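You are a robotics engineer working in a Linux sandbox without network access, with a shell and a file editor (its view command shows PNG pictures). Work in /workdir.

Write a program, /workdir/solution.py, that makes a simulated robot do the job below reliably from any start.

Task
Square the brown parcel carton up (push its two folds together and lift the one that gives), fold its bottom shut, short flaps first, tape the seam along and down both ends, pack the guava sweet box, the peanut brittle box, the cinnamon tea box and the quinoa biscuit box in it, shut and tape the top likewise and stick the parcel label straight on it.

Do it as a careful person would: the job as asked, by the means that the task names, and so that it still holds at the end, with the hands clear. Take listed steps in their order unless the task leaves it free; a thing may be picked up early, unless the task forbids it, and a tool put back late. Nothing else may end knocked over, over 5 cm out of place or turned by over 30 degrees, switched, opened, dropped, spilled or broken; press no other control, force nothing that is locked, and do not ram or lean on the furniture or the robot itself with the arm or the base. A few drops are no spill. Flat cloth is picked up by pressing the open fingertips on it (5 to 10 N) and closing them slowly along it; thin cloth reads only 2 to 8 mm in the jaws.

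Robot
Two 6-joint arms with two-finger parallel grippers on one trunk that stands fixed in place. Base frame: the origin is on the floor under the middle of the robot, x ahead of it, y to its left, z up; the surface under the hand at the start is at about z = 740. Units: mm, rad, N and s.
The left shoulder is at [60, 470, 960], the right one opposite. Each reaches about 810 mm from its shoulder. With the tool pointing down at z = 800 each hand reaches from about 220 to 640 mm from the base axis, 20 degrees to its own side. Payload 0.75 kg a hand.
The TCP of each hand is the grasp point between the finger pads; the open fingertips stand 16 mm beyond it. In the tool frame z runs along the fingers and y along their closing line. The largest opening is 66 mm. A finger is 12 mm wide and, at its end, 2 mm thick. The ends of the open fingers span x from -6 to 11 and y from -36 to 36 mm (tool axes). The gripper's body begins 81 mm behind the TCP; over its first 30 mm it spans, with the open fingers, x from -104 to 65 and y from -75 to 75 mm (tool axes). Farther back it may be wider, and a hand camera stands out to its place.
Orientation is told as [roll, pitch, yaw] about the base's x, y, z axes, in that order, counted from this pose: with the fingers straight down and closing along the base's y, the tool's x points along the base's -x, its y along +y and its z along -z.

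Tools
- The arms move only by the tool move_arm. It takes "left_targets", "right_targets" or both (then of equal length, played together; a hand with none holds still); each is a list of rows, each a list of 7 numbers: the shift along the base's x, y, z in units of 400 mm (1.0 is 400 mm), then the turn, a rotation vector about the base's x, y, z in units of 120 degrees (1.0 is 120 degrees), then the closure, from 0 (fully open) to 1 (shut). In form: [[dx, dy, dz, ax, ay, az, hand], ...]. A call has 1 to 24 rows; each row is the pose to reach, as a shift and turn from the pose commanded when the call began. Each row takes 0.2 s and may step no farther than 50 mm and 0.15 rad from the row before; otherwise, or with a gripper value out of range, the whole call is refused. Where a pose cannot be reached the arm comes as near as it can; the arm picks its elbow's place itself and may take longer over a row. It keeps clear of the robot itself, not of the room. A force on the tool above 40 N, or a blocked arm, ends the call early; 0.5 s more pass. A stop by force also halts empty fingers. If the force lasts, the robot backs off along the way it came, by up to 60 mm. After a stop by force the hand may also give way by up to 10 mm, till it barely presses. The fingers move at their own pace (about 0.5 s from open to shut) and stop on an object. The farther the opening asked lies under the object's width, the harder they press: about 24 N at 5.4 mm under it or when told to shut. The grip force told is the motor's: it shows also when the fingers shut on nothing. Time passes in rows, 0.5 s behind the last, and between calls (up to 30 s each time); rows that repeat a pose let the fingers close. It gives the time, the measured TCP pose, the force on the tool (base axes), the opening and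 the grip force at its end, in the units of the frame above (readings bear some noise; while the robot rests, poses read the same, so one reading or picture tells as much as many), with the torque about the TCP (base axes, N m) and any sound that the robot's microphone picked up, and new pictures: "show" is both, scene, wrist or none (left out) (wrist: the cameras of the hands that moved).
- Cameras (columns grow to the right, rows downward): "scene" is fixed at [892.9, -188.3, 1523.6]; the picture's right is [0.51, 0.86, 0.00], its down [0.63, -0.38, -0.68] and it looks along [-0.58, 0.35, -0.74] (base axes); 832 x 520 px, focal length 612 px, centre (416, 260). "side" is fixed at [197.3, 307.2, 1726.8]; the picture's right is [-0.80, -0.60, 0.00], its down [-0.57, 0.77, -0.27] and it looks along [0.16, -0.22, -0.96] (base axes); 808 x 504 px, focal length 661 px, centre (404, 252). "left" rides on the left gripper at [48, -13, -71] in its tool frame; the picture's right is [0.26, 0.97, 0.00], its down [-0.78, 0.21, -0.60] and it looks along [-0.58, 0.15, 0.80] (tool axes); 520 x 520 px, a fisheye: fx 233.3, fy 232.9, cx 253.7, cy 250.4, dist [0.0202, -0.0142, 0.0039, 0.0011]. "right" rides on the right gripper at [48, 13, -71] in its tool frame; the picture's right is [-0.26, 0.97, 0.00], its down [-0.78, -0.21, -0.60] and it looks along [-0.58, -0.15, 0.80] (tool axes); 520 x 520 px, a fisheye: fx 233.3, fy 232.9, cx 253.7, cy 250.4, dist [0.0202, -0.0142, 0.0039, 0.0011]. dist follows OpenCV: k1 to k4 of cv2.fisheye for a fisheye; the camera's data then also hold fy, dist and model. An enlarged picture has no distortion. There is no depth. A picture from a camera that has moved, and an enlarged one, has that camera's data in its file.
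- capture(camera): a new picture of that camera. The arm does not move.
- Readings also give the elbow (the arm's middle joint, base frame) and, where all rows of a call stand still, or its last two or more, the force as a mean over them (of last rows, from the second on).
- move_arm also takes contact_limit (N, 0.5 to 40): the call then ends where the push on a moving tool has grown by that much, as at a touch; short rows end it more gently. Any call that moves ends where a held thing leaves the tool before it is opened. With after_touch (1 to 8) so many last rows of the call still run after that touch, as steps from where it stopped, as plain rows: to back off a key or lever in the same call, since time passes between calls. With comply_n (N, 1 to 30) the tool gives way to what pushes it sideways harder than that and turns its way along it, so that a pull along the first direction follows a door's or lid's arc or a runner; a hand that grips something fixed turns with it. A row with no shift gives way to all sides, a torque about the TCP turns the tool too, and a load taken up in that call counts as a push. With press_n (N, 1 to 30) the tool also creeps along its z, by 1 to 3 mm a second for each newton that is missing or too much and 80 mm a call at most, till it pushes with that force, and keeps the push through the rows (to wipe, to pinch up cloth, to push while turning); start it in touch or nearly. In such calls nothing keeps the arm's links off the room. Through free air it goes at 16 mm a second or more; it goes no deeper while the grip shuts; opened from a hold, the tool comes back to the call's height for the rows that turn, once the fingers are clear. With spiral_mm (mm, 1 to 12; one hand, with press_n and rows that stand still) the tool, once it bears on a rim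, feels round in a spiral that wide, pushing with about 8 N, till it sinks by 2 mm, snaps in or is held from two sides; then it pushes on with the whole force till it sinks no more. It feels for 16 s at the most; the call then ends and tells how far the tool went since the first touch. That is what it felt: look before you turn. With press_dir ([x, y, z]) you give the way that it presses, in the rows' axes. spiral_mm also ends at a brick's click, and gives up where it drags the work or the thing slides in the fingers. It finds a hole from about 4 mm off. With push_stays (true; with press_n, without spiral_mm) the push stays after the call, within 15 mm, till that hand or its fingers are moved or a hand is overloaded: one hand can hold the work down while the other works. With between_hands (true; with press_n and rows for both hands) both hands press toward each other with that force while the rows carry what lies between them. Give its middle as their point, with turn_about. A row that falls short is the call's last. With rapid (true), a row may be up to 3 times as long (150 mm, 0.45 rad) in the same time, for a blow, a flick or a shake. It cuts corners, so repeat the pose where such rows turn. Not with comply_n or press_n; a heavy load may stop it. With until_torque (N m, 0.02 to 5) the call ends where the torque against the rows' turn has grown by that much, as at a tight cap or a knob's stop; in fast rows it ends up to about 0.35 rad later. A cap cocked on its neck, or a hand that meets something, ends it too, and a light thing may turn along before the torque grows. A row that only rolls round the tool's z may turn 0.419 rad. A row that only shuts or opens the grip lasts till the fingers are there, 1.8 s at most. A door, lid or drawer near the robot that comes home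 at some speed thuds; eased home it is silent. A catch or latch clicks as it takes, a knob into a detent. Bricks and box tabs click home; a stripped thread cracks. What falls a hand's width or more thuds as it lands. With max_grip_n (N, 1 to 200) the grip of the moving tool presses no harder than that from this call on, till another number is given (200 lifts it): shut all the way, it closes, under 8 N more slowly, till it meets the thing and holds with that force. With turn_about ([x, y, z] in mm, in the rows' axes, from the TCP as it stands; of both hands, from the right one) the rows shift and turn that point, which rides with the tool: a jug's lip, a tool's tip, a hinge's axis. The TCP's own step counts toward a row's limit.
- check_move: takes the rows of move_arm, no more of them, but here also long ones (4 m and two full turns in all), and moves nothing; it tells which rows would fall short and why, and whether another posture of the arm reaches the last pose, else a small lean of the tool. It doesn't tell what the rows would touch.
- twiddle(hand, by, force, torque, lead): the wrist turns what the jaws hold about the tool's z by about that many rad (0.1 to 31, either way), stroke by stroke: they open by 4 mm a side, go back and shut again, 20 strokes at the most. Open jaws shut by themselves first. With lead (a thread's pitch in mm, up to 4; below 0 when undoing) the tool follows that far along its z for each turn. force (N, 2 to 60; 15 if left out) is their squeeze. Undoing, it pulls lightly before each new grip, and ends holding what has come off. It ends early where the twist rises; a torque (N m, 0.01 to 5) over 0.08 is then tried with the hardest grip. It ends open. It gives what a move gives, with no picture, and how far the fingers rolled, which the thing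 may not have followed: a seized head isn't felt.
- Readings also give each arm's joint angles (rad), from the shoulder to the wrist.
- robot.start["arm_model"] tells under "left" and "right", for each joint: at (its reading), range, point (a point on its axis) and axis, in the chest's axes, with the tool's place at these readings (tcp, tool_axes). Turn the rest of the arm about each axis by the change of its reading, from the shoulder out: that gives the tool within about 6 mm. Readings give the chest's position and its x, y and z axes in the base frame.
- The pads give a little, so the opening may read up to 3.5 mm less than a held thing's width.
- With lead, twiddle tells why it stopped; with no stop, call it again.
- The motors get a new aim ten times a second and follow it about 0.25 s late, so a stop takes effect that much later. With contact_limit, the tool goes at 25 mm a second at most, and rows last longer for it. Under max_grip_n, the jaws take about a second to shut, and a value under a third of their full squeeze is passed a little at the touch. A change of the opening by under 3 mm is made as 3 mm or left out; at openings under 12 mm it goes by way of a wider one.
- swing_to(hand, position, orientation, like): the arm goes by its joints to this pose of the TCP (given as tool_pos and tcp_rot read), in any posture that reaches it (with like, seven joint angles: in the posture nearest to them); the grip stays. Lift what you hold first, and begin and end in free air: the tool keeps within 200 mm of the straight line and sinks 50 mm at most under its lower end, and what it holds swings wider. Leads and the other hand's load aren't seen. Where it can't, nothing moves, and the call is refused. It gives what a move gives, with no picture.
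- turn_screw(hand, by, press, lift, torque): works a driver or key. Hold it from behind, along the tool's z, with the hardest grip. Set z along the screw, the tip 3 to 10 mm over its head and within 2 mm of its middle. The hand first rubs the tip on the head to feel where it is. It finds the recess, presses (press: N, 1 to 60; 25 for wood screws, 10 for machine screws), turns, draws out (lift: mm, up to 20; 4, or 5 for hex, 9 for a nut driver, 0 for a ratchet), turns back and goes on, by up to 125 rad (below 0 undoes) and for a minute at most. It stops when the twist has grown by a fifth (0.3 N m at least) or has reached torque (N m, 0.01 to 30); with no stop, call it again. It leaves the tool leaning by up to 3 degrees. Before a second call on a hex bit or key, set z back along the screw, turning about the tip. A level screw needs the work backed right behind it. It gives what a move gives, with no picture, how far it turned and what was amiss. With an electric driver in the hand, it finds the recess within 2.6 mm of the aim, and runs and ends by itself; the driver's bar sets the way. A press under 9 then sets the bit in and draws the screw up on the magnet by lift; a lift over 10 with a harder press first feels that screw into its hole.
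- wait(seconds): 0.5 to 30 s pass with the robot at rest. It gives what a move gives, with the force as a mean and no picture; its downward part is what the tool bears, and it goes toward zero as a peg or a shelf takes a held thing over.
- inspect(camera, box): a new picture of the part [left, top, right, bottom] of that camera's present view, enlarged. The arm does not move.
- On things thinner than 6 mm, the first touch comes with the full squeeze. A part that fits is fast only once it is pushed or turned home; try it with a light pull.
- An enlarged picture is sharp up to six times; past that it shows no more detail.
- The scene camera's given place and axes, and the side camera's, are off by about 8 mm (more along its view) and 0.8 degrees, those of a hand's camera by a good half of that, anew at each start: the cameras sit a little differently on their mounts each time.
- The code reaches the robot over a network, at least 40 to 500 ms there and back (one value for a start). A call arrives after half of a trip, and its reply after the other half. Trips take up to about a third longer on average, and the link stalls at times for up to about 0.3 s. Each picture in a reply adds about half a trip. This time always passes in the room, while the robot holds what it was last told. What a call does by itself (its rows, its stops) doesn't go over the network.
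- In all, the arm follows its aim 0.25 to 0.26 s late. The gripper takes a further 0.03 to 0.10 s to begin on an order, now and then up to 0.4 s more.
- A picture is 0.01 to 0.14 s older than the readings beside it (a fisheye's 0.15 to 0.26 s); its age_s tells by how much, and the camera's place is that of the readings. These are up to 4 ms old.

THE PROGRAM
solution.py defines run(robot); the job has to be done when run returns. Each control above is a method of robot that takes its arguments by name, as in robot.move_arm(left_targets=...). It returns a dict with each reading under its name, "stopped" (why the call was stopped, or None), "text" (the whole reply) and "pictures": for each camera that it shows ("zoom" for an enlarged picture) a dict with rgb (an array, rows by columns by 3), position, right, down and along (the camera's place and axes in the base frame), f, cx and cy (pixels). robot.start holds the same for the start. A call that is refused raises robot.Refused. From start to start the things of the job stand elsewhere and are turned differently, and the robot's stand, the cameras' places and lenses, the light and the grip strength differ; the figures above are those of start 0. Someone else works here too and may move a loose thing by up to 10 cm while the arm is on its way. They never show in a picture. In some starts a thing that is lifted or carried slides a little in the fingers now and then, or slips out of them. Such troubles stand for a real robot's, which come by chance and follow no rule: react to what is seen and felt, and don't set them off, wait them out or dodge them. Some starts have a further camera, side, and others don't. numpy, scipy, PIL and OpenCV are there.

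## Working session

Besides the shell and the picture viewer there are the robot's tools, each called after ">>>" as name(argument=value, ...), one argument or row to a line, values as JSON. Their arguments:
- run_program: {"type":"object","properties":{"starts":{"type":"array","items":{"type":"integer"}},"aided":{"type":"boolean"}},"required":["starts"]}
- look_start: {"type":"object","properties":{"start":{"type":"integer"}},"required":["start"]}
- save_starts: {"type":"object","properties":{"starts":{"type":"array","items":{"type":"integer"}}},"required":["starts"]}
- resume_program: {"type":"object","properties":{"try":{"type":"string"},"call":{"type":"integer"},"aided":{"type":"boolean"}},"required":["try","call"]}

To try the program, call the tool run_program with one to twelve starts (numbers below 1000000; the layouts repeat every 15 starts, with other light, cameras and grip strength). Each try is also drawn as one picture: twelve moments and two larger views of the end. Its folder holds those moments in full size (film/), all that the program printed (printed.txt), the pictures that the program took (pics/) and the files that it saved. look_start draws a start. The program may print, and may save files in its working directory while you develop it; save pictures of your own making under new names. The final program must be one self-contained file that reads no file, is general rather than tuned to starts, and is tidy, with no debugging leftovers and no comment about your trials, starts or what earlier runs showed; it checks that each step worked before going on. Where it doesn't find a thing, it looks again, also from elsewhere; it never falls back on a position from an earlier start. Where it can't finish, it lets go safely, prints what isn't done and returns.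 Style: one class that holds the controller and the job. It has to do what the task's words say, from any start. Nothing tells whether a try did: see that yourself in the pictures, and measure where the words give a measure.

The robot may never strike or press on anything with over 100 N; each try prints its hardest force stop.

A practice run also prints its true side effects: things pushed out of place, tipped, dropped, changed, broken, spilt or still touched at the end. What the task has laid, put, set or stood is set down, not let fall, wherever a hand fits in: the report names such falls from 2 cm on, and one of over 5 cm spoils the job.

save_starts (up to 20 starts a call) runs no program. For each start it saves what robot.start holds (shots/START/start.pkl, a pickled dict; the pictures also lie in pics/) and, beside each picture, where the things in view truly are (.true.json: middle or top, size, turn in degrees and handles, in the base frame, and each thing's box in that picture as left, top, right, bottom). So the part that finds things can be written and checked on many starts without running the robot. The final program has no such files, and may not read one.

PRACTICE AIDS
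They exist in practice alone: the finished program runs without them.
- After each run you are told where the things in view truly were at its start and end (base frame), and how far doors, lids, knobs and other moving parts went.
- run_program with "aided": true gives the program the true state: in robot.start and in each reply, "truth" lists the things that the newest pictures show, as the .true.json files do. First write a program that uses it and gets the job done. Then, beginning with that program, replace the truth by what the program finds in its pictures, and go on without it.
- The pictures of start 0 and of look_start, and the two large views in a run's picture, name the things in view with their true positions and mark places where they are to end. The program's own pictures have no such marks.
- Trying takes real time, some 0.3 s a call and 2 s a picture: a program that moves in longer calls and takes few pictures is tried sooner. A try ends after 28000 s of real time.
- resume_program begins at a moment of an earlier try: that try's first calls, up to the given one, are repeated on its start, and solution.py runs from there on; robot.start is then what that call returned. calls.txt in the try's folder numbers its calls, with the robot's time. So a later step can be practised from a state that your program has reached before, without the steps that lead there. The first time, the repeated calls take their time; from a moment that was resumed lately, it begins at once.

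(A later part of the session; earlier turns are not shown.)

```bash
cd /workdir && cat src/00_head.py src/10_control.py
```

```text
"""Square, tape, pack, close and label a parcel carton with two arms.

Lengths are mm, forces N and angles rad unless a name or a docstring says degrees.
A pose is a pair (position, rotation matrix) in the base frame.
"""
from collections import namedtuple
from itertools import product

import cv2
import numpy as np
from scipy import ndimage
from scipy.sparse import csgraph
from scipy.spatial.transform import Rotation

HANDS = ("left", "right")
X, Y, Z = np.eye(3)
DOWN = np.diag([-1.0, 1.0, -1.0])
TABLE = 740.0

# Arm: link lengths, joint ranges and the stiffness of the joint servos (N mm / rad).
UPPER_ARM = np.array([59.55, 0.0, 300.0])
UPPER_LENGTH = float(np.linalg.norm(UPPER_ARM))
STRAIGHT = float(np.arctan2(UPPER_ARM[0], UPPER_ARM[2]))
FOREARM, HAND_LENGTH, FINGERTIP = 300.0, 199.8, 16.0
JOINT_RANGE = np.array([[-3.05, 3.05], [-1.81, 1.22], [0.04, 3.10],
                        [-3.05, 3.05], [-1.83, 2.19], [-3.05, 3.05]])
STIFFNESS = np.array([86.0, 330.0, 220.0, 48.0, 105.0, 30.0]) * 1e3
OPEN, SHUT = 0.0, 1.0
TIP = np.array([3.0, 0.0, FINGERTIP])
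# Balls that enclose a finger (beside its pad) and the rest of the hand: x, y, z in the tool frame, radius.
FINGER_BALLS = np.array([[3, 1, 13, 4], [3, 3, 5, 7], [2, 7, -8, 10], [1, 10, -20, 13], [1, 14, -33, 16],
                         [0, 18, -56, 22]], float)
HAND_BALLS = np.array([[0, y, -86, 18] for y in (-54, -27, 0, 27, 54)]
                      + [[0, 0, -115, 38], [0, 0, -155, 34], [0, 0, -200, 34], [50, 0, -75, 18],
                         [-45, 0, -125, 20], [-82, 0, -125, 32]], float)

CAMERA = np.array([48.0, 0.0, -71.0])
# Poses to look from at the start: x, y, z, lean, the way it leans and the hand's turn about the upright (degrees).
TOUR = {"left": [(330, 330, 1060, 0, 0, 0), (400, 600, 930, 0, 0, 0), (330, 560, 960, 35, -70, -40),
                 (420, 430, 930, 25, 180, -100), (470, 280, 900, 20, -60, -130), (400, 150, 920, 40, -70, -60),
                 (480, 200, 900, 30, 0, 10), (440, 380, 920, 25, 80, 80), (340, 250, 1000, 10, 180, 30)],
        "right": [(330, -260, 1040, 0, 0, 0), (350, -130, 920, 0, 0, 0), (440, -100, 930, 35, 40, 60),
                  (480, -200, 900, 20, 100, 130), (400, -280, 900, 30, 90, 90), (330, -330, 930, 20, 180, 30),
                  (450, -260, 900, 25, -40, -50), (400, -180, 900, 15, 180, -20), (330, -200, 1000, 15, 60, 40)]}

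GOODS = {"guava sweet box": (80, 50, 38), "peanut brittle box": (75, 45, 35),
         "cinnamon tea box": (70, 50, 40), "quinoa biscuit box": (80, 45, 36)}
BOARD, CARTON_FLOOR = 9.0, 8.0
# Hue and its tolerance (degrees) and least saturation; the label is white.
COLOURS = {"carton": (38, 17, 0.2), "gun": (0, 13, 0.3), "label": None,
           "guava sweet box": (324, 20, 0.17), "peanut brittle box": (34, 14, 0.45),
           "cinnamon tea box": (105, 30, 0.3), "quinoa biscuit box": (214, 20, 0.3)}

# Carton: x runs across the seam, away from the robot, and y along it, to the left.
# A place is (x, y, degrees). STATION is where both hands reach all flaps and both ends of the seam.
STATION = np.array([415.0, 258.0, -12.0])
PACKING = np.array([430.0, 328.0, -12.0])
FLAPS = {"left": (0, 1), "right": (0, -1), "far": (1, 0), "near": (-1, 0)}
FLAP = 76.0
# How far the carton moves to the right as it opens.
DRIFT = 25.0
UPRIGHT, INVERTED = 103.0, 177.0
# Angle of a flap (degrees), how far from its crease a fingertip pushes it, and the force a long flap takes.
FLAP_ARC = ((0, 62, 2), (10, 61, 6), (20, 60, 7), (30, 58, 6), (45, 56, 5), (60, 53, 4), (75, 51, 3), (90, 49, 3))
# Where the creased flaps come to rest (degrees).
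SHORT_REST, LONG_REST = 73, 50

# Tape gun: x runs from the middle of the handle toward the roller, z along the roll's axle.
GUN_GRASP, GUN_HUB, GUN_ROLLER = np.array([[36, 0, 29], [124, 28, 55], [230, -32, 29]])
GUN_BALLS = np.array([[151, 28, 29, 34], [97, 28, 29, 34], [124, 55, 29, 34], [124, 1, 29, 34], [230, -32, 41, 17],
                      [230, -32, 17, 17], [190, -9, 29, 30]], float)
# How it hangs in the hand: the grasp's shift along x and z, and its droop and twist (degrees).
GUN_HOLD = np.array([-4.0, -2.0, 53.0, 0.0])
GUN_WEIGHT = 3.5
# The label's height on its feeder, and how far from the seam its middle is to lie.
LABEL_HEIGHT, LABEL_SPOT = 75.0, -33.0

Step = namedtuple("Step", "p R grip push joints", defaults=(None,) * 5)
Step.__doc__ = """A waypoint of one hand. None keeps the last value; push is the force that the hand is
to exert there; with joints (True or a posture) the way there is straight in joint space."""

Box = namedtuple("Box", "centre axes half")

Held = namedtuple("Held", "name width down origin")
Held.__doc__ = "A thing in a hand, the way that is down for it in the tool frame, and the waypoints it was taken by."

Trouble = RuntimeError


def vec(*values):
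    return np.array(values, float)


def unit(v):
    v = np.asarray(v, float)
    return v / np.linalg.norm(v, axis=-1, keepdims=True)


def turn(axis, degrees):
    return Rotation.from_rotvec(unit(axis) * np.radians(degrees)).as_matrix()


def rotvec(R):
    return Rotation.from_matrix(R).as_rotvec()


def from_rotvec(v):
    return Rotation.from_rotvec(v).as_matrix()


def heading(degrees):
    return vec(np.cos(np.radians(degrees)), np.sin(np.radians(degrees)), 0.0)


def bearing(v):
    return float(np.degrees(np.arctan2(v[1], v[0])))


def wrap(degrees, period=360.0):
    return (degrees + period / 2) % period - period / 2


def leaning(toward, degrees):
    """The direction that leans from straight down toward a level direction."""
    return unit(toward) * np.sin(np.radians(degrees)) - Z * np.cos(np.radians(degrees))


def tool_axes(z, x=None, y=None):
    """The tool orientation with the fingers along z and its x or y as near as can be to the one given."""
    z = unit(z)
    if x is not None:
        x = unit(x - z * (z @ x))
        return np.stack([x, np.cross(z, x), z], 1)
    y = unit(y - z * (z @ y))
    return np.stack([np.cross(y, z), y, z], 1)


def slanted(lean, way, roll):
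    """The tool orientation that leans toward a bearing; with no roll the camera is on the upper side."""
    return turn(Z, way) @ turn(Y, -lean) @ turn(Z, roll + 180) @ DOWN


def about(axis, angle):
    c, s = np.cos(angle), np.sin(angle)
    R = np.eye(3)
    i, j = (axis + 1) % 3, (axis + 2) % 3
    R[i, i], R[i, j], R[j, i], R[j, j] = c, -s, s, c
    return R


def side_of(hand):
    return -1.0 if hand == "left" else 1.0


def within_range(q, margin=0.0):
    return q is not None and bool(np.all(q > JOINT_RANGE[:, 0] + margin) and np.all(q < JOINT_RANGE[:, 1] - margin))


def shortest_way(postures, free):
    """The shortest chain from the first posture to the second whose legs are all free; None if none is found."""
    postures, checked = np.array(postures), set()
    cost = np.linalg.norm((postures[:, None] - postures) * vec(2, 2, 1.5, 1, 1, 0.5), axis=2) + 0.2
    for _ in range(1500):
        following, chain = csgraph.dijkstra(cost, indices=1, return_predecessors=True)[1], [0]
        if following[0] < 0:
            break
        while chain[-1] != 1:
            chain.append(following[chain[-1]])
        for i, j in zip(chain, chain[1:]):
            if (i, j) not in checked and not free(postures[i], postures[j]):
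                cost[i, j] = cost[j, i] = np.inf
                break
            checked.add((i, j))
        else:
            return list(postures[chain])
    return None


def reaching(point, R, spot=TIP, **more):
    """The waypoint that brings a spot of the tool frame, the fingertips unless told, to a point."""
    return Step(point - R @ spot, R, **more)


def level_box(centre, yaw, size):
    return Box(np.asarray(centre, float), turn(Z, yaw), np.asarray(size, float) / 2)


def distance_to(boxes, points):
    """How far each of some points is from the nearest of some boxes; less than 0 inside one."""
    d = np.array([np.abs((points - box.centre) @ box.axes) - box.half for box in boxes])
    return (np.linalg.norm(np.maximum(d, 0), axis=-1) + np.minimum(d.max(-1), 0)).min(0)


def project(view, points):
    """Pixel coordinates (pixel middles at whole numbers) of points in a view."""
    d = (np.asarray(points, float) - view["p"]) @ view["R"]
    if view["dist"] is None:
        scale = 1 / np.maximum(d[..., 2], 1e-6)
    else:
        r = np.hypot(d[..., 0], d[..., 1]) + 1e-9
        angle = np.arctan2(r, d[..., 2])
        scale = angle * np.polyval([*view["dist"][::-1], 1.0], np.minimum(angle, 1.7) ** 2) / r
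    return view["centre"] + view["focal"] * d[..., :2] * scale[..., None]


def camera_rays(view, pixels):
    """Unit rays through pixels, in the camera's own axes."""
    m = (np.asarray(pixels, float) - view["centre"]) / view["focal"]
    if view["dist"] is None:
        return unit(np.concatenate([m, np.ones_like(m[..., :1])], -1))
    r = np.linalg.norm(m, axis=-1, keepdims=True) + 1e-9
    angle = r
    for _ in range(8):
        angle = r / np.polyval([*view["dist"][::-1], 1.0], angle ** 2)
    return np.concatenate([np.sin(angle) * m / r, np.cos(angle)], -1)


def placed(place, points):
    """Points of a thing's own frame, whose origin is on the table, in the base frame."""
    return vec(place[0], place[1], TABLE) + points @ about(2, np.radians(place[2])).T


def bounds(place, shape):
    """The upright box that encloses a shape and reaches down to the table."""
    low, high = shape.min((0, 1)) * vec(1, 1, 0), shape.max((0, 1))
    return level_box(placed(place, (low + high) / 2), place[2], high - low)


def sheet(corner, side, other):
    """The outline of a parallelogram. A shape is an array of such outlines."""
    f = np.linspace(0, 1, 6, endpoint=False)[:, None]
    return corner + np.vstack([f * side, side + f * other, other + (1 - f) * side, (1 - f) * other])


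def block(low, high):
    low, high = vec(*low), vec(*high)
    edges = np.diag(high - low)
    return np.array([sheet(corner, sign * edges[i - 1], sign * edges[i - 2])
                     for i in range(3) for corner, sign in ((low, 1), (high, -1))])


def tube_shape(angle, length=253.0):
    """The carton lying, with its walls at an angle (degrees); cut short, its far end is shut."""
    c, s = np.cos(np.radians(angle)), np.sin(np.radians(angle))
    corner, floor, wall, out = vec(-126.5, 110 + 75 * c, 4), -220 * Y, vec(0, -150 * c, 150 * s), vec(0, 4 * s, 4 * c)
    return np.array([sheet(corner + shift - side / 70, length * X, side * 36 / 35) for shift, side in
                     ((-4 * Z, floor), (wall + 4 * Z, floor), (out, wall), (floor - out, wall))]
                    + [sheet(corner + length * X, wall, floor)] * (length < 253))


def on_flap(flap, angle, radius, along=0.0):
    """A point of a flap's outer face, from the middle of the rim, and that face's normal."""
    out = vec(*FLAPS[flap], 0)
    c, s = np.cos(np.radians(angle)), np.sin(np.radians(angle))
    crease = out * vec(77, 112, 0) - 3.5 * abs(out[1]) * Z + along * np.abs(np.cross(Z, out))
    normal = c * out + s * Z
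    return crease + radius * (c * Z - s * out) + 2 * normal, normal


def standing_shape(height, left, right, far, near):
    """The carton standing, with the angles (degrees) of its upper flaps."""
    faces = list(block((-79, -114, 0), (79, 114, height)))
    for flap, angle in zip(FLAPS, (left, right, far, near)):
        half = 74 if flap in HANDS else 110
        corner, edge, end = (on_flap(flap, angle, *where)[0] for where in ((0, -half), (FLAP, -half), (0, half)))
        faces.append(sheet(corner + height * Z, edge - corner, end - corner))
    return np.array(faces)


def goods_shape(name, foot):
    length, width, height = GOODS[name]
    return block((-length / 2, -width / 2, foot), (length / 2, width / 2, foot + height))


def label_shape(height):
    return sheet(vec(-57, -38, height), 114 * X, 76 * Y)[None]


def gun_in_hand(hold):
    """The gun's origin and axes in the tool frame."""
    axes = turn(Y, -hold[2]) @ turn(X, 180) @ turn(Z, hold[3])
    return -axes @ (GUN_GRASP + vec(hold[0], 0, hold[1])), axes


GUN_HANDLE = block((-64, -10.5, 15), (64, 10.5, 43.5))
BULK = {"gun": [GUN_HANDLE, block((64, -26, 0), (180, 82, 58)), block((170, -45, 0), (243, 20, 58))],
        "label": [label_shape(LABEL_HEIGHT), block((-33, -55, 0), (85, 55, LABEL_HEIGHT))]}

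class ParcelPacker:
    def __init__(self, robot):
        self.robot = robot
        self.reading = robot.start
        self.zero = {h: np.zeros(6) for h in HANDS}
        self.shift = {h: np.zeros(3) for h in HANDS}
        self.mount = {h: np.zeros(6) for h in HANDS}
        self.grip = {h: OPEN for h in HANDS}
        self.push = {h: np.zeros(3) for h in HANDS}
        self.slack = {h: np.zeros(6) for h in HANDS}
        self.trim = {h: np.zeros(6) for h in HANDS}
        self.aim = {h: self.joints(h) for h in HANDS}
        self.command = {h: self.read_pose(h) for h in HANDS}
        self.synced = {h: False for h in HANDS}
        self.load = {h: np.zeros((0, 4)) for h in HANDS}
        self.tint = {h: np.ones(3) for h in HANDS}
        self.places, self.shapes = {}, {}
        self.rim, self.hold, self.holding, self.packed, self.trail = 0.0, GUN_HOLD, {}, [], []
        self.things = {"table": [level_box((800, 0, TABLE - 200), 0, (1200, 3000, 400))],
                       "stand": [level_box((-30, 0, 733), 0, (420, 1200, 200))]}
        self.keep_off(625.0)

    # ------------------------------------------------------------------ kinematics

    def shoulder(self, hand):
        return vec(60.0, -470.0 * side_of(hand), 960.0) + self.shift[hand]

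    def arm_chain(self, hand, q):
        """Points on and directions of the six joint axes, and the tool's pose."""
        s = side_of(hand)
        waist = about(2, s * q[0])
        elbow = self.shoulder(hand) + waist @ about(1, q[1]) @ UPPER_ARM
        fore = waist @ about(1, q[1] + q[2] - np.pi / 2)
        wrist = elbow + FOREARM * fore[:, 0]
        rolled = fore @ about(0, s * q[3])
        last = rolled @ about(1, q[4]) @ about(0, s * q[5])
        points = np.array([self.shoulder(hand), self.shoulder(hand), elbow, wrist, wrist, wrist])
        axes = np.array([s * Z, waist[:, 1], waist[:, 1], s * fore[:, 0], rolled[:, 1], s * last[:, 0]])
        return points, axes, wrist + HAND_LENGTH * last[:, 0], last @ about(1, np.pi / 2)

    def forward(self, hand, q):
        return self.arm_chain(hand, q)[2:]

    def jacobian(self, hand, q):
        points, axes, p, _ = self.arm_chain(hand, q)
        return np.vstack([np.cross(axes, p - points).T, axes.T])

    def inverse(self, hand, p, R, near=None):
        """Elbow-up joint angles for a pose (nearest to a posture, else with the least forearm roll)."""
        s = side_of(hand)
        w = p - HAND_LENGTH * R[:, 2] - self.shoulder(hand)
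        upper, reach = UPPER_LENGTH, np.linalg.norm(w)
        if not 60 < reach < upper + FOREARM - 0.2:
            return None
        waist = np.arctan2(w[1], w[0])
        lift = (np.arctan2(np.hypot(w[0], w[1]), w[2]) - STRAIGHT
< truncated lines 345-441 >
...else 0)}")
                for a, b in zip(way, way[1:]):
                    (pa, Ra), (pb, Rb) = self.forward(h, a), self.forward(h, b)
                    count = max(count, 8 * np.linalg.norm(pb - pa) / pace, 8 * np.abs(b - a).max() / 0.25,
                                8 * np.linalg.norm(rotvec(Rb @ Ra.T)) / spin)
                if step.push is not None:
                    count = max(count, np.linalg.norm(step.push - push) / 4)
            fractions = np.linspace(0, 1, int(np.ceil(count - 1e-3)) + 1)[1:]
            for h, step in steps.items():
                q, grip, push = rows[h][-1]
                way = self.trace(h, q, step, fractions)
                if way is None:
                    raise Trouble(f"the {h} hand cannot follow its way")
                end = push if step.push is None else step.push
                rows[h] += [(q, grip if step.grip is None else step.grip, push + (end - push) * f)
                            for q, f in zip(way, fractions)]
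        return {h: r[1:] for h, r in rows.items()}

    def move(self, left=None, right=None, pace=30.0, spin=0.11, dwell=0, **options):
        """Moves along waypoints at pace mm and spin rad a row. Raises Trouble if it is stopped."""
        paths = {h: [p] if isinstance(p, Step) else list(p) for h, p in zip(HANDS, (left, right)) if p is not None}
        rows = self.plan(paths, pace, spin)
        rows = {h: r + r[-1:] * dwell for h, r in rows.items()}
        total = len(next(iter(rows.values())))
        size = int(np.ceil(total / np.ceil(total / 22)))
        for i in range(0, total, size):
            self.play({h: r[i:i + size] for h, r in rows.items()}, options)

    def play(self, rows, options):
        targets, ends = {}, {}
        for h, path in rows.items():
            (p0, R0), q0, slack = self.command[h], self.aim[h], self.slack[h]
            last_p, last_R = p0, R0
            targets[h + "_targets"] = []
            for q, grip, push in path:
                slack, q0 = np.clip(slack + (q - q0) / 0.003, -1, 1), q
                p, R = self.motor_pose(h, self.motor_aim(h, q, slack, push))
                shift, spin = p - last_p, rotvec(R @ last_R.T)
                last_p = last_p + shift * min(1.0, 49 / (np.linalg.norm(shift) + 1e-9))
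                last_R = from_rotvec(spin * min(1.0, 0.147 / (np.linalg.norm(spin) + 1e-9))) @ last_R
                targets[h + "_targets"].append(
                    [*map(float, (last_p - p0) / 400), *map(float, rotvec(last_R @ R0.T) / np.radians(120)), float(grip)])
            ends[h] = (last_p, last_R), slack
        reply = self.call("move_arm", **targets, **options)
        reached = not reply["stopped"] and "out of reach" not in reply["text"]
        self.trail.append({h: [(self.aim[h], self.grip[h], self.push[h]), *path] for h, path in rows.items()})
        for h, path in rows.items():
            self.aim[h], self.grip[h], self.push[h] = path[-1]
            self.command[h], self.slack[h] = ends[h]
            if not reached:
                self.aim[h], self.push[h] = self.joints(h), np.zeros(3)
                self.command[h], self.synced[h] = self.read_pose(h), False
        if not reached:
            raise Trouble(f"a move was cut short ({reply['stopped'] or 'out of reach'})")

    def sync(self, hand):
        """In free air: makes the robot's commanded pose known exactly."""
        if self.synced[hand]:
            return
        q = self.motor_aim(hand, self.aim[hand], self.slack[hand], np.zeros(3))
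        p, R = self.motor_pose(hand, q)
        try:
            self.call("swing_to", hand=hand, position=p.tolist(), like=np.insert(q, 2, 0.0).tolist(),
                      orientation=Rotation.from_matrix(R @ DOWN).as_euler("xyz").tolist())
        except Trouble:
            return
        self.command[hand], self.synced[hand] = (p, R), True

    # ------------------------------------------------------------------ clearance

    def balls(self, hand, q, grip, fingers=True, loaded=True):
        """Balls (x, y, z, radius) that enclose an arm and what it holds."""
        points, _, p, R = self.arm_chain(hand, q)
        finger = FINGER_BALLS[0 if fingers else 4:] + vec(0, 33 * (1 - grip), 0, 0)
        tool = np.vstack([finger, finger * vec(1, -1, 1, 1), HAND_BALLS] + [self.load[hand]] * loaded)
        links = [[*(a + (b - a) * f), 34] for a, b in (points[1:3], points[2:4]) for f in (0.4, 0.6, 0.8, 1.0)]
        return np.vstack([np.c_[p + tool[:, :3] @ R.T, tool[:, 3]], links])

    def keep_off(self, x):
        """Marks the table beyond the work as taken."""
        self.things["background"] = [level_box((x + 300, 250, 900), 0, (600, 500, 450))]

    def clearances(self, hand, q, grip=None, skip=(), fingers=True):
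        """How near an arm in a posture comes to each known thing, to the other arm, and to tilting its load over."""
        mine = self.balls(hand, q, self.grip[hand] if grip is None else grip, fingers)
        gaps = {name: (distance_to(boxes, mine[:, :3]) - mine[:, 3]).min()
                for name, boxes in self.things.items() if name not in skip}
        if hand in self.holding:
            gaps["tilt"] = -80 - 200 * self.forward(hand, q)[1][2] @ self.holding[hand].down
        other = HANDS[hand == "left"]
        if other not in skip:
            its = self.balls(other, self.aim[other], self.grip[other])
            gaps[other] = (np.linalg.norm(mine[:, None, :3] - its[:, :3], axis=2) - mine[:, 3:] - its[:, 3]).min()
        return gaps

    def postures(self, hand, steps, samples=3):
        """For each posture of the wrist in which some waypoints can be followed, the postures on the way."""
        plain = self.inverse(hand, steps[0].p, steps[0].R)
        if plain is None:
            return
        flipped = np.r_[plain[:3], wrap(plain[3] + np.pi, 2 * np.pi), -plain[4], wrap(plain[5] + np.pi, 2 * np.pi)]
        for start in filter(within_range, (plain, flipped)):
            way = [start]
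            for step in steps[1:]:
                more = self.trace(hand, way[-1], step, np.linspace(0, 1, samples + 1)[1:])
                if more is None:
                    break
                way += more
            else:
                yield np.array(way)

    def ease(self, hand, steps):
        """How far (in mm, more or less) a way stays from the arm's limits, and its postures."""
        best = -np.inf, -np.inf, None
        for way in self.postures(hand, steps):
            limits = np.minimum(way - JOINT_RANGE[:, 0], JOINT_RANGE[:, 1] - way).min()
            stretch = (UPPER_LENGTH + FOREARM) * (1 - np.cos((way[:, 2].min() - STRAIGHT) / 2))
            margin = min(150 * limits, stretch, 150 * (np.abs(way[:, 4]).min() - 0.1), 40.0)
            merit = min(margin, 20) - 2 * np.abs(way[0] - self.aim[hand] * (hand in self.holding))[3:].max()
            best = max(best, (merit, margin, way), key=lambda entry: entry[0])
        return best[1:]

    def room(self, hand, steps, skip=(), grip=None, fingers=False, beat=-np.inf):
        """How far a way stays from the arm's limits and from other things; only the first if that's under beat."""
        score, way = self.ease(hand, steps)
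        if score <= beat:
            return score
        return min(score, *(min(self.clearances(hand, q, grip, skip, fingers).values()) for q in way[::-2]))

    def choose(self, hand, path, forms, enough=15.0, **more):
        """The first form in which a path has enough room, else the one in which it has most."""
        best = -3.0, None
        for form in forms:
            best = max(best, (self.room(hand, path(form), beat=best[0], **more), form), key=lambda pair: pair[0])
            if best[0] >= enough:
                break
        if best[1] is None:
            raise Trouble(f"the {hand} hand has no room for its next move")
        return best[1]

    def route(self, hand, step, skip=(), then=()):
        """Waypoints of a short way through free air to a pose from which further ones can be followed."""
        way = self.ease(hand, [step, *then])[1]
        if way is None:
            raise Trouble(f"the {hand} hand cannot reach {np.round(step.p)}")
        grip, dice = min(self.grip[hand], self.grip[hand] if step.grip is None else step.grip), np.random.default_rng(0)

        def gaps(q):
            return vec(*self.clearances(hand, q, grip, skip).values())

        def free(a, b):
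            wanted = np.minimum(np.minimum(gaps(a), gaps(b)) - 1, 22)
            fractions = dice.permutation(np.linspace(0, 1, 3 + int(np.abs(b - a).max() / 0.06)))
            return all(np.all(gaps(a + (b - a) * f) >= wanted) for f in fractions)

        ends, stops = [self.aim[hand], way[0]], [self.inverse(hand, vec(300, -400 * side_of(hand), 1150), DOWN)]
        for q in ends:
            p, R = self.forward(hand, q)
            inward = unit((self.shoulder(hand) - p) * vec(1, 1, 0))
            found = (self.inverse(hand, p + up * Z + back * inward, R, q)
                     for up, back in ((25, 0), (50, 0), (110, 0), (180, 0), (260, 0), (110, 70), (200, 120)))
            stops += filter(within_range, found)
        for count in (0, 100, 500):
            more = [a + (b - a) * dice.random(6) + dice.normal(0, 0.1 + count / 1500, 6)
                    for a, b in dice.choice(ends + stops, (count, 2))]
            way = shortest_way(ends + [q for q in stops + more if within_range(q, 0.03) and gaps(q).min() > 24], free)
            if way:
                return [Step(grip=step.grip, joints=q) for q in way[1:]]
        raise Trouble(f"the {hand} hand finds no free way to {np.round(step.p)}")

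    def travel(self, hand, steps, skip=()):
        """Goes through free air to the first of some waypoints, ready to follow the others."""
        self.trim[hand] = np.zeros(6)
        self.sync(hand)
        try:
            self.move(**{hand: self.route(hand, steps[0], skip, steps[1:])}, dwell=2)
        finally:
            self.trail = [{h: path for h, path in rows.items() if h != hand} for rows in self.trail if set(rows) != {hand}]
        if np.abs(self.aim[hand] - self.joints(hand)).max() > 0.3:
            self.aim[hand], self.synced[hand] = self.joints(hand), False
            raise Trouble(f"the {hand} arm has come into another posture")
        self.trim[hand] = np.clip(self.aim[hand] - self.joints(hand), -0.02, 0.02)

    def settle(self, hand):
        """In free air: takes out what is left between a hand and its aim."""
        for _ in range(3):
            if np.abs(self.lag(hand)).max() > 0.7:
                self.trim[hand] = self.trim[hand] + np.clip(self.aim[hand] - self.joints(hand), -0.01, 0.01)
                self.move(**{hand: Step()}, dwell=1)

    # ------------------------------------------------------------------ cameras

    def look(self, hand):
        """A picture of a hand's camera, placed where that camera truly is."""
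        picture = self.call("capture", camera=hand)["pictures"][hand]
        p, R = self.read_pose(hand)
        u, _, vt = np.linalg.svd(np.stack([picture[k] for k in ("right", "down", "along")], 1))
        view = dict(hand=hand, rgb=picture["rgb"], q=self.read_joints(hand),
                    on_tool=(R.T @ (picture["position"] - p), R.T @ u @ vt),
                    focal=vec(picture["f"], picture["fy"]), centre=vec(picture["cx"], picture["cy"]) - 0.5,
                    dist=list(picture["dist"]),
                    arms=[(h, self.read_joints(h), 1 - self.width(h) / 66) for h in HANDS])
        return self.place(view)

    def place(self, view):
        p, R = self.forward(view["hand"], view["q"] + self.zero[view["hand"]])
        mount = self.mount[view["hand"]]
        view["tool"] = p, R
        view["p"] = p + R @ (view["on_tool"][0] + mount[:3])
        view["R"] = R @ from_rotvec(mount[3:]) @ view["on_tool"][1]
        return view

    def calibrate(self, views):
        """Fits the joints' zero points and the cameras' mounts to the features that the views share.
        The tool's position is taken to read true straight ahead of each shoulder."""
        sift, found = cv2.SIFT_create(1800, contrastThreshold=0.02), []
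        for view in views:
            grey = cv2.resize(cv2.cvtColor(view["rgb"], cv2.COLOR_RGB2GRAY), None, fx=2, fy=2,
                              interpolation=cv2.INTER_CUBIC)
            keys, marks = sift.detectAndCompute(grey, None)
            pixels = (np.array([k.pt for k in keys]) - 0.75) / 2
            found.append((pixels, camera_rays(view, pixels), np.sqrt(marks / marks.sum(1, keepdims=True))))
        first, second, rays_a, rays_b = [], [], [], []
        for i, (pixels, rays, marks) in enumerate(found):
            for j, (pixels_j, rays_j, marks_j) in enumerate(found[:i]):
                if np.linalg.norm(views[i]["p"] - views[j]["p"]) < 25:
                    continue
                likeness = marks @ marks_j.T
                best = likeness.argmax(1)
                gaps = np.sqrt(np.maximum(2 - 2 * np.partition(likeness, -2, axis=1)[:, -2:], 1e-6))
                good = np.flatnonzero((gaps[:, 1] < 0.75 * gaps[:, 0])
                                      & (likeness.argmax(0)[best] == np.arange(len(best)))
                                      & (np.linalg.norm(pixels - pixels_j[best], axis=1) > 4))
                first += [i] * len(good)
                second += [j] * len(good)
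                rays_a.append(rays[good])
                rays_b.append(rays_j[best[good]])
        rays_a, rays_b, first, second = np.vstack(rays_a), np.vstack(rays_b), np.array(first), np.array(second)
        spread = np.tile(np.r_[np.radians([0.4, 0.4, 0.4, 2, 2, 2]), 3, 3, 3, np.radians([0.4, 0.4, 0.4])], 2)

        ahead = {h: self.inverse(h, self.shoulder(h) + vec(380, 0, -110), DOWN) for h in HANDS}

        def misfit(x):
            for h, part in zip(HANDS, (x * spread).reshape(2, 12)):
                self.zero[h], self.mount[h] = part[:6], part[6:]
                self.shift[h] = self.forward(h, ahead[h])[0] - self.forward(h, ahead[h] + self.zero[h])[0]
            places, axes = (np.array([self.place(v)[k] for v in views]) for k in "pR")
            a = np.einsum("nij,nj->ni", axes[first], rays_a)
            b = np.einsum("nij,nj->ni", axes[second], rays_b)
            base = unit(places[second] - places[first])
            na, nb = np.cross(base, a), np.cross(base, b)
            return (na * b).sum(1) / np.sqrt((na ** 2).sum(1) + (nb ** 2).sum(1) + 1e-4)

        x = np.zeros(24)
        for scale in (0.06, 0.04, 0.03, 0.02, 0.015, 0.01, 0.007, 0.005, 0.003, 0.002, 0.002, 0.002, 0.002):
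            r = misfit(x)
            J = np.stack([(misfit(x + 1e-3 * e) - r) / 1e-3 for e in np.eye(24)], 1)
            weight = 0.3 / (1 + (r / scale) ** 2) ** 2 / scale ** 2
            x = x - np.linalg.solve(J.T @ (J * weight[:, None]) + np.eye(24), J.T @ (weight * r) + x)
        return int((np.abs(misfit(x)) < 0.003).sum())
```

```bash
cd /workdir && sed -n 52,160p src/10_control.py
```

```text
        upper, reach = UPPER_LENGTH, np.linalg.norm(w)
        if not 60 < reach < upper + FOREARM - 0.2:
            return None
        waist = np.arctan2(w[1], w[0])
        lift = (np.arctan2(np.hypot(w[0], w[1]), w[2]) - STRAIGHT
                - np.arccos((upper ** 2 + reach ** 2 - FOREARM ** 2) / (2 * upper * reach)))
        bend = np.pi + STRAIGHT - np.arccos((upper ** 2 + FOREARM ** 2 - reach ** 2) / (2 * upper * FOREARM))
        M = (about(2, waist) @ about(1, lift + bend - np.pi / 2)).T @ R @ about(1, -np.pi / 2)
        postures = []
        for f in (1, -1):
            q = vec(s * waist, lift, bend, s * np.arctan2(f * M[1, 0], -f * M[2, 0]),
                    f * np.arccos(np.clip(M[0, 0], -1, 1)), s * np.arctan2(f * M[0, 1], f * M[0, 2]))
            if near is not None:
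                q[[3, 5]] += 2 * np.pi * np.round((near - q)[[3, 5]] / (2 * np.pi))
            postures.append(q)
        return min(postures, key=lambda q: abs(q[3]) if near is None else np.abs(q - near).sum())

    def motor_pose(self, hand, q):
        """The pose that the robot reads at some motor angles."""
        p, R = self.forward(hand, q)
        return p - self.shift[hand], R

    # ------------------------------------------------------------------ readings

    def call(self, name, **arguments):
        try:
            reply = getattr(self.robot, name)(**arguments)
        except self.robot.Refused as refusal:
            raise Trouble(f"the robot refuses a call ({refusal})") from None
        if "left_tool_pos" in reply:
            self.reading = reply
        return reply

    def read_pose(self, hand):
        angles = self.reading[hand + "_tcp_rot"]
        return vec(*self.reading[hand + "_tool_pos"]), Rotation.from_euler("xyz", angles).as_matrix() @ DOWN

    def read_joints(self, hand):
        q = vec(*self.reading[hand + "_joint angles"])[[0, 1, 3, 4, 5, 6]]
        for _ in range(2):
            p, R = self.motor_pose(hand, q)
            told_p, told_R = self.read_pose(hand)
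            J = self.jacobian(hand, q) * vec(1, 1, 1, 200, 200, 200)[:, None]
            gap = np.r_[told_p - p, 200 * rotvec(told_R @ R.T)]
            q = q + np.linalg.solve(J.T @ J + 400 * np.eye(6), J.T @ gap)
        return q

    def joints(self, hand):
        return self.read_joints(hand) + self.zero[hand]

    def pose(self, hand):
        """Where the tool truly is."""
        return self.forward(hand, self.joints(hand))

    def aimed(self, hand):
        """Where the tool was last sent."""
        return self.forward(hand, self.aim[hand])

    def lag(self, hand):
        return self.pose(hand)[0] - self.aimed(hand)[0]

    def width(self, hand):
        return self.reading[hand + "_grip_width"]

    # ------------------------------------------------------------------ motion

    def motor_aim(self, hand, q, slack, push):
        """The motor angles that bring the joints to q against sag, friction and a force on the tool."""
        points = self.arm_chain(hand, q)[0]
        reach = np.hypot(*(points[3] - points[0])[:2])
        friction = vec(0.002, 0.003 + 2.5e-5 * reach, 0.008, 0.003, 0.005, 0.003)
        sag = vec(0.0, friction[1], 0.009, 0.0, 0.0, 0.0)
        give = self.jacobian(hand, q)[:3].T @ push / STIFFNESS
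        return q - self.zero[hand] - sag + friction * slack + give + self.trim[hand]

    def trace(self, hand, q, step, fractions):
        """The postures at some fractions of the way from q to a waypoint; None if one is out of reach."""
        p0, R0 = self.forward(hand, q)
        p1 = p0 if step.p is None else step.p
        R1 = R0 if step.R is None else step.R
        if step.joints is not None:
            goal = self.inverse(hand, p1, R1) if step.joints is True else step.joints
            return [q + (goal - q) * f for f in fractions] if within_range(goal) else None
        spin, way = rotvec(R1 @ R0.T), []
        for f in fractions:
            q = self.inverse(hand, p0 + (p1 - p0) * f, from_rotvec(spin * f) @ R0, q)
            if not within_range(q):
                return None
            way.append(q)
        return way

    def plan(self, paths, pace, spin):
        """Cuts the waypoints of one or both hands into rows of (posture, grip, push)."""
        rows = {h: [(self.aim[h], self.grip[h], self.push[h])] for h in paths}
        for i in range(max(map(len, paths.values()))):
            steps = {h: path[i] if i < len(path) else Step() for h, path in paths.items()}
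            count = 1
            for h, step in steps.items():
                q, _, push = rows[h][-1]
                way = self.trace(h, q, step, np.linspace(0, 1, 9))
                if way is None:
                    raise Trouble(f"the {h} hand cannot reach {np.round(step.p if step.p is not None else 0)}")
                for a, b in zip(way, way[1:]):
                    (pa, Ra), (pb, Rb) = self.forward(h, a), self.forward(h, b)
                    count = max(count, 8 * np.linalg.norm(pb - pa) / pace, 8 * np.abs(b - a).max() / 0.25,
                                8 * np.linalg.norm(rotvec(Rb @ Ra.T)) / spin)
                if step.push is not None:
                    count = max(count, np.linalg.norm(step.push - push) / 4)
            fractions = np.linspace(0, 1, int(np.ceil(count - 1e-3)) + 1)[1:]
```

```bash
cd /workdir && cat src/15_sight.py src/20_survey.py
```

```text
    # ------------------------------------------------------------------ finding things

    def unhidden(self, view):
        """The rays of a view's pixels in the base frame, and which pixels the arms leave free."""
        if "free" not in view:
            rows, columns = view["rgb"].shape[:2]
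            pixels = np.stack(np.meshgrid(np.arange(columns), np.arange(rows)), -1)
            rays = (camera_rays(view, pixels) @ view["R"].T).astype(np.float32)
            free = (np.linalg.norm(pixels - view["centre"], axis=-1) < 1.1 * view["focal"][0])
            for hand, q, grip in view["arms"]:
                for *centre, radius in self.balls(hand, q + self.zero[hand], grip, loaded=hand != view["hand"]):
                    way = centre - view["p"]
                    distance = np.linalg.norm(way)
                    if distance > radius + 22:
                        free &= rays @ way.astype(np.float32) < np.sqrt(distance ** 2 - (radius + 2) ** 2)
            view["rays"], view["free"] = rays, free
        return view["rays"], view["free"]

    def balance(self, hand, views):
        """Takes a camera's colour cast from the grey table, the coolest of the common colours on it."""
        spots = np.stack(np.meshgrid(np.arange(350, 600, 10.0), np.arange(-500, 800, 10.0), TABLE), -1).reshape(-1, 3)
        colours = []
        for view in views:
            columns, rows = np.clip(project(view, spots), 0, len(view["rgb"]) - 1).astype(int).T
            colours += [c / c.mean() for c in view["rgb"][rows, columns][self.unhidden(view)[1][rows, columns]]
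                        if 60 < c.min() and c.max() < 235]
        colours.sort(key=lambda c: c[0] / c[2])
        self.tint[hand] = np.median(colours[len(colours) // 10:len(colours) * 4 // 10], 0)

    def evidence(self, view, colour):
        """For each pixel, how far it speaks for (up to 1) or against (down to -1) a colour; glare says nothing."""
        rgb, free = cv2.GaussianBlur(view["rgb"].astype(np.float32), (0, 0), 0.7), self.unhidden(view)[1]
        if colour is None:
            return np.clip((rgb.min(2) - 225) / 10, -1, 1) * free
        cast = 1 + (self.tint[view["hand"]] - 1) * np.clip((255 - rgb) / 90, 0, 1)
        hue, saturation, value = cv2.split(cv2.cvtColor((rgb / cast).astype(np.float32), cv2.COLOR_RGB2HSV))
        match = np.minimum((colour[1] - np.abs(wrap(hue - colour[0]))) / 4, (saturation - colour[2]) / 0.1)
        return np.clip(match, np.clip((rgb.min(2) - 220) / 20, -1, 0), 1) * np.clip((value - 20) / 25, 0, 1) * free

    def learn(self, view, faces):
        """The same, from the colours that a view has just inside and just outside the outline of some faces."""
        mask, free = self.silhouette(view, faces), self.unhidden(view)[1]
        depth = cv2.distanceTransform(mask, cv2.DIST_L2, 3) - cv2.distanceTransform(1 - mask, cv2.DIST_L2, 3)
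        bins = (np.sqrt(view["rgb"] / 256) * 32).astype(int) @ (1024, 32, 1)
        inside, outside = (ndimage.gaussian_filter(np.bincount(bins[zone & free], minlength=32 ** 3)
                                                   .reshape(32, 32, 32) / (np.sum(zone & free) + 50), 0.7).ravel()
                           for zone in ((depth > 2) & (depth < 40), (depth < -2) & (depth > -18)))
        return ((inside - outside) / (inside + outside + 1e-4))[bins].astype(np.float32) * free

    @staticmethod
    def silhouette(view, faces):
        mask = np.zeros(view["rgb"].shape[:2], np.uint8)
        for face in np.round(16 * np.clip(project(view, faces), -500, 1000)).astype(np.int32):
            cv2.fillPoly(mask, [face], 1, shift=4)
        return mask

    def agreement(self, views, maps, faces):
        """The evidence inside the silhouettes of some faces."""
        masks = (self.silhouette(view, faces) for view in views)
        return sum(cv2.mean(evidence, mask)[0] * cv2.countNonZero(mask) for evidence, mask in zip(maps, masks))

    def sharpness(self, views, maps, faces):
        """How clearly the outline of some faces shows: 1 at best, 0 or less where it doesn't."""
        contrast, length = 0.0, 150.0
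        for view, evidence in zip(views, maps):
            mask, brush = self.silhouette(view, faces), np.ones((9, 9), np.uint8)
            band = 2.0 * mask - cv2.erode(mask, brush) - cv2.dilate(mask, brush)
            contrast, length = contrast + (band * evidence).sum(), length + np.abs(band * evidence).sum()
        return contrast / length

    @staticmethod
    def climb(merit, start, steps, finest):
        """The nearest maximum of a function, by trying steps that are halved in turn."""
        best, steps = (merit(start), start), np.diag(steps)
        while steps[0, 0] >= finest:
            before = best[0]
            for step in steps:
                best = max([best] + [(merit(x), x) for x in (best[1] + step, best[1] - step)], key=lambda t: t[0])
            if best[0] <= before:
                steps = steps / 2
        return best

    def search(self, views, maps, shape, near, radius):
        """The place in a circle at which a shape fits best, as seen from above."""
        cell, reach = 5.0, np.linalg.norm(shape[..., :2], axis=-1).max() + 20
        half, count = int(reach / cell), int((radius + reach) / cell)
        x, y = np.meshgrid(*(c + cell * np.arange(-count, count + 1) for c in near[:2]))
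        plane = np.stack([x, y, np.full_like(x, TABLE + shape[..., 2].max())], -1)
        seen = [cv2.remap(evidence, project(view, plane).astype(np.float32), None, cv2.INTER_LINEAR)
                for view, evidence in zip(views, maps)]
        above = sum(seen) / (sum(map(np.abs, seen)) + 0.5)
        allowed, found = np.hypot(x - near[0], y - near[1]) <= radius, []
        for yaw in range(-90, 90, 9):
            template = np.zeros((2 * half + 1,) * 2, np.uint8)
            for face in np.round(placed((0, 0, yaw), shape)[..., :2] / cell + half).astype(np.int32):
                cv2.fillPoly(template, [face], 1)
            ring = cv2.dilate(template, np.ones((7, 7), np.uint8)) - template
            score = cv2.filter2D(above, -1, template / template.sum() - 0.6 * ring / ring.sum()) - 9 * ~allowed
            found.append((score.max(), x.flat[score.argmax()], y.flat[score.argmax()], yaw))
        return vec(*max(found)[1:])

    def fit(self, views, maps, shapes, starts):
        """Where one of some shapes agrees best with the evidence, and which."""
        return max(((*self.climb(lambda place: self.agreement(views, maps, placed(place, shape)),
                                 start, vec(4, 4, 2), 0.25), index)
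                    for index, shape in enumerate(shapes) for start in starts), key=lambda fit: fit[0])[1:]

    def find(self, name, views, shapes, radius=130.0):
        """Finds a thing around its noted place and tells which of some shapes it has; None if it doesn't show."""
        maps, near = [self.evidence(view, COLOURS[name]) for view in views], self.places[name]
        place, index = self.fit(views, maps, shapes, [near, self.search(views, maps, self.shapes[name], near, radius)])
        faces = placed(place, shapes[index])
        self.share = (self.agreement(views, [np.maximum(evidence, 0) for evidence in maps], faces)
                 / (self.agreement(views, [np.abs(evidence) for evidence in maps], faces) + 200))
        maps = [self.learn(view, faces) for view in views]
        place, index = self.fit(views, maps, shapes, [place])
        self.quality = self.sharpness(views, maps, placed(place, shapes[index]))
        if self.quality < 0.45 or self.share < 0.2:
            return None
        self.note(name, vec(*place[:2], near[2] + wrap(place[2] - near[2], 180)), shapes[index])
        return index

    def note(self, name, place, shape):
        self.places[name], self.shapes[name] = vec(*place), shape
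        self.things[name] = [bounds(place, part) for part in BULK.get(name, [shape])]

    def watch(self, hand, target, distance=330.0, way=None, leans=(25, 40, 55, 10)):
        """Takes a hand to where its camera sees a point well."""
        way = bearing(target - self.shoulder(hand)) if way is None else way

        def path(form):
            R = slanted(form[1], way + form[0], 180)
            return [reaching(target - form[2] * R[:, 2], R, CAMERA, grip=OPEN)]

        forms = product((0, 20, -20, 45, -45), leans, (distance, distance + 60))
        self.travel(hand, path(self.choose(hand, path, forms, enough=25.0, grip=OPEN, fingers=True)))

    def locate(self, name, shapes=None, hands=HANDS):
        """Looks for a thing, from other sides and farther off if need be, and tells which shape it has."""
        target, near = self.things[name][0].centre, 180 + 0.9 * np.linalg.norm(self.things[name][0].half)
        for swing in (0, 35, -35):
            for h in hands:
                self.watch(h, target, near + 2 * abs(swing), bearing(target - self.shoulder(h)) + swing)
            index = self.find(name, [self.look(h) for h in hands], shapes or [self.shapes[name]], 130 + 4 * abs(swing))
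            if index is not None:
                return index
        raise Trouble(f"the {name} cannot be found")

    def confirm(self, name, hands, tolerance):
        """A last look from close by; raises Trouble if a thing isn't where it was."""
        place, shape = self.places[name], self.shapes[name]
        if self.find(name, [self.look(h) for h in hands], [shape]) is not None:
            if np.abs(placed(self.places[name], shape) - placed(place, shape)).max() > tolerance:
                raise Trouble(f"the {name} has moved")
            self.note(name, place, shape)

    # ------------------------------------------------------------------ survey

    def tour(self):
        """Looks at the table with both hands from many sides and calibrates on those pictures."""
        self.move(*(Step(vec(330, -300 * side_of(h), 1040), DOWN, joints=True) for h in HANDS))
        for h in HANDS:
            self.sync(h)
        views = []
        for pair in zip(*TOUR.values()):
            self.move(*(Step(vec(x, y, z), turn(np.cross(heading(way), Z), lean) @ turn(Z, spin) @ DOWN, joints=True)
                        for x, y, z, lean, way, spin in pair), dwell=2)
            views += [self.look(h) for h in HANDS]
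        if self.calibrate(views) < 300:
            raise Trouble("the cameras' pictures do not fit together")
        for h in HANDS:
            self.aim[h] = self.aim[h] + self.zero[h]
            self.balance(h, [view for view in views if view["hand"] == h])
        return views

    def survey(self):
        """Finds all things of the job."""
        views = self.tour()
        wanted = [("carton", tube_shape(2), 200, "left"), ("gun", GUN_HANDLE, 500, "left"),
                  ("label", label_shape(LABEL_HEIGHT), 0, "right")]
        for name, shape, y, hand in wanted + [(name, goods_shape(name, BOARD), -130, "right") for name in GOODS]:
            self.note(name, (440, y, 0), shape)
            if self.find(name, views, [shape], 330) is None:
                self.locate(name, hands=[hand])
        self.keep_off(max(625.0, 15 + placed(self.places["carton"], self.shapes["carton"])[..., 0].max()))
        places = np.array([self.places[name] for name in GOODS])
        yaw = bearing(sum(heading(2 * place[2]) for place in places)) / 2
        self.note("board", (*places[:, :2].mean(0), yaw), block((-110, -85, 0), (110, 85, BOARD)))
        return True

    def free_space(self, name, place, shape):
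        """How far a shape at a place stays from all other things."""
        points = placed(place, shape).reshape(-1, 3)
        return min(distance_to(boxes, points).min() for other, boxes in self.things.items()
                   if other not in (name, "table"))
```

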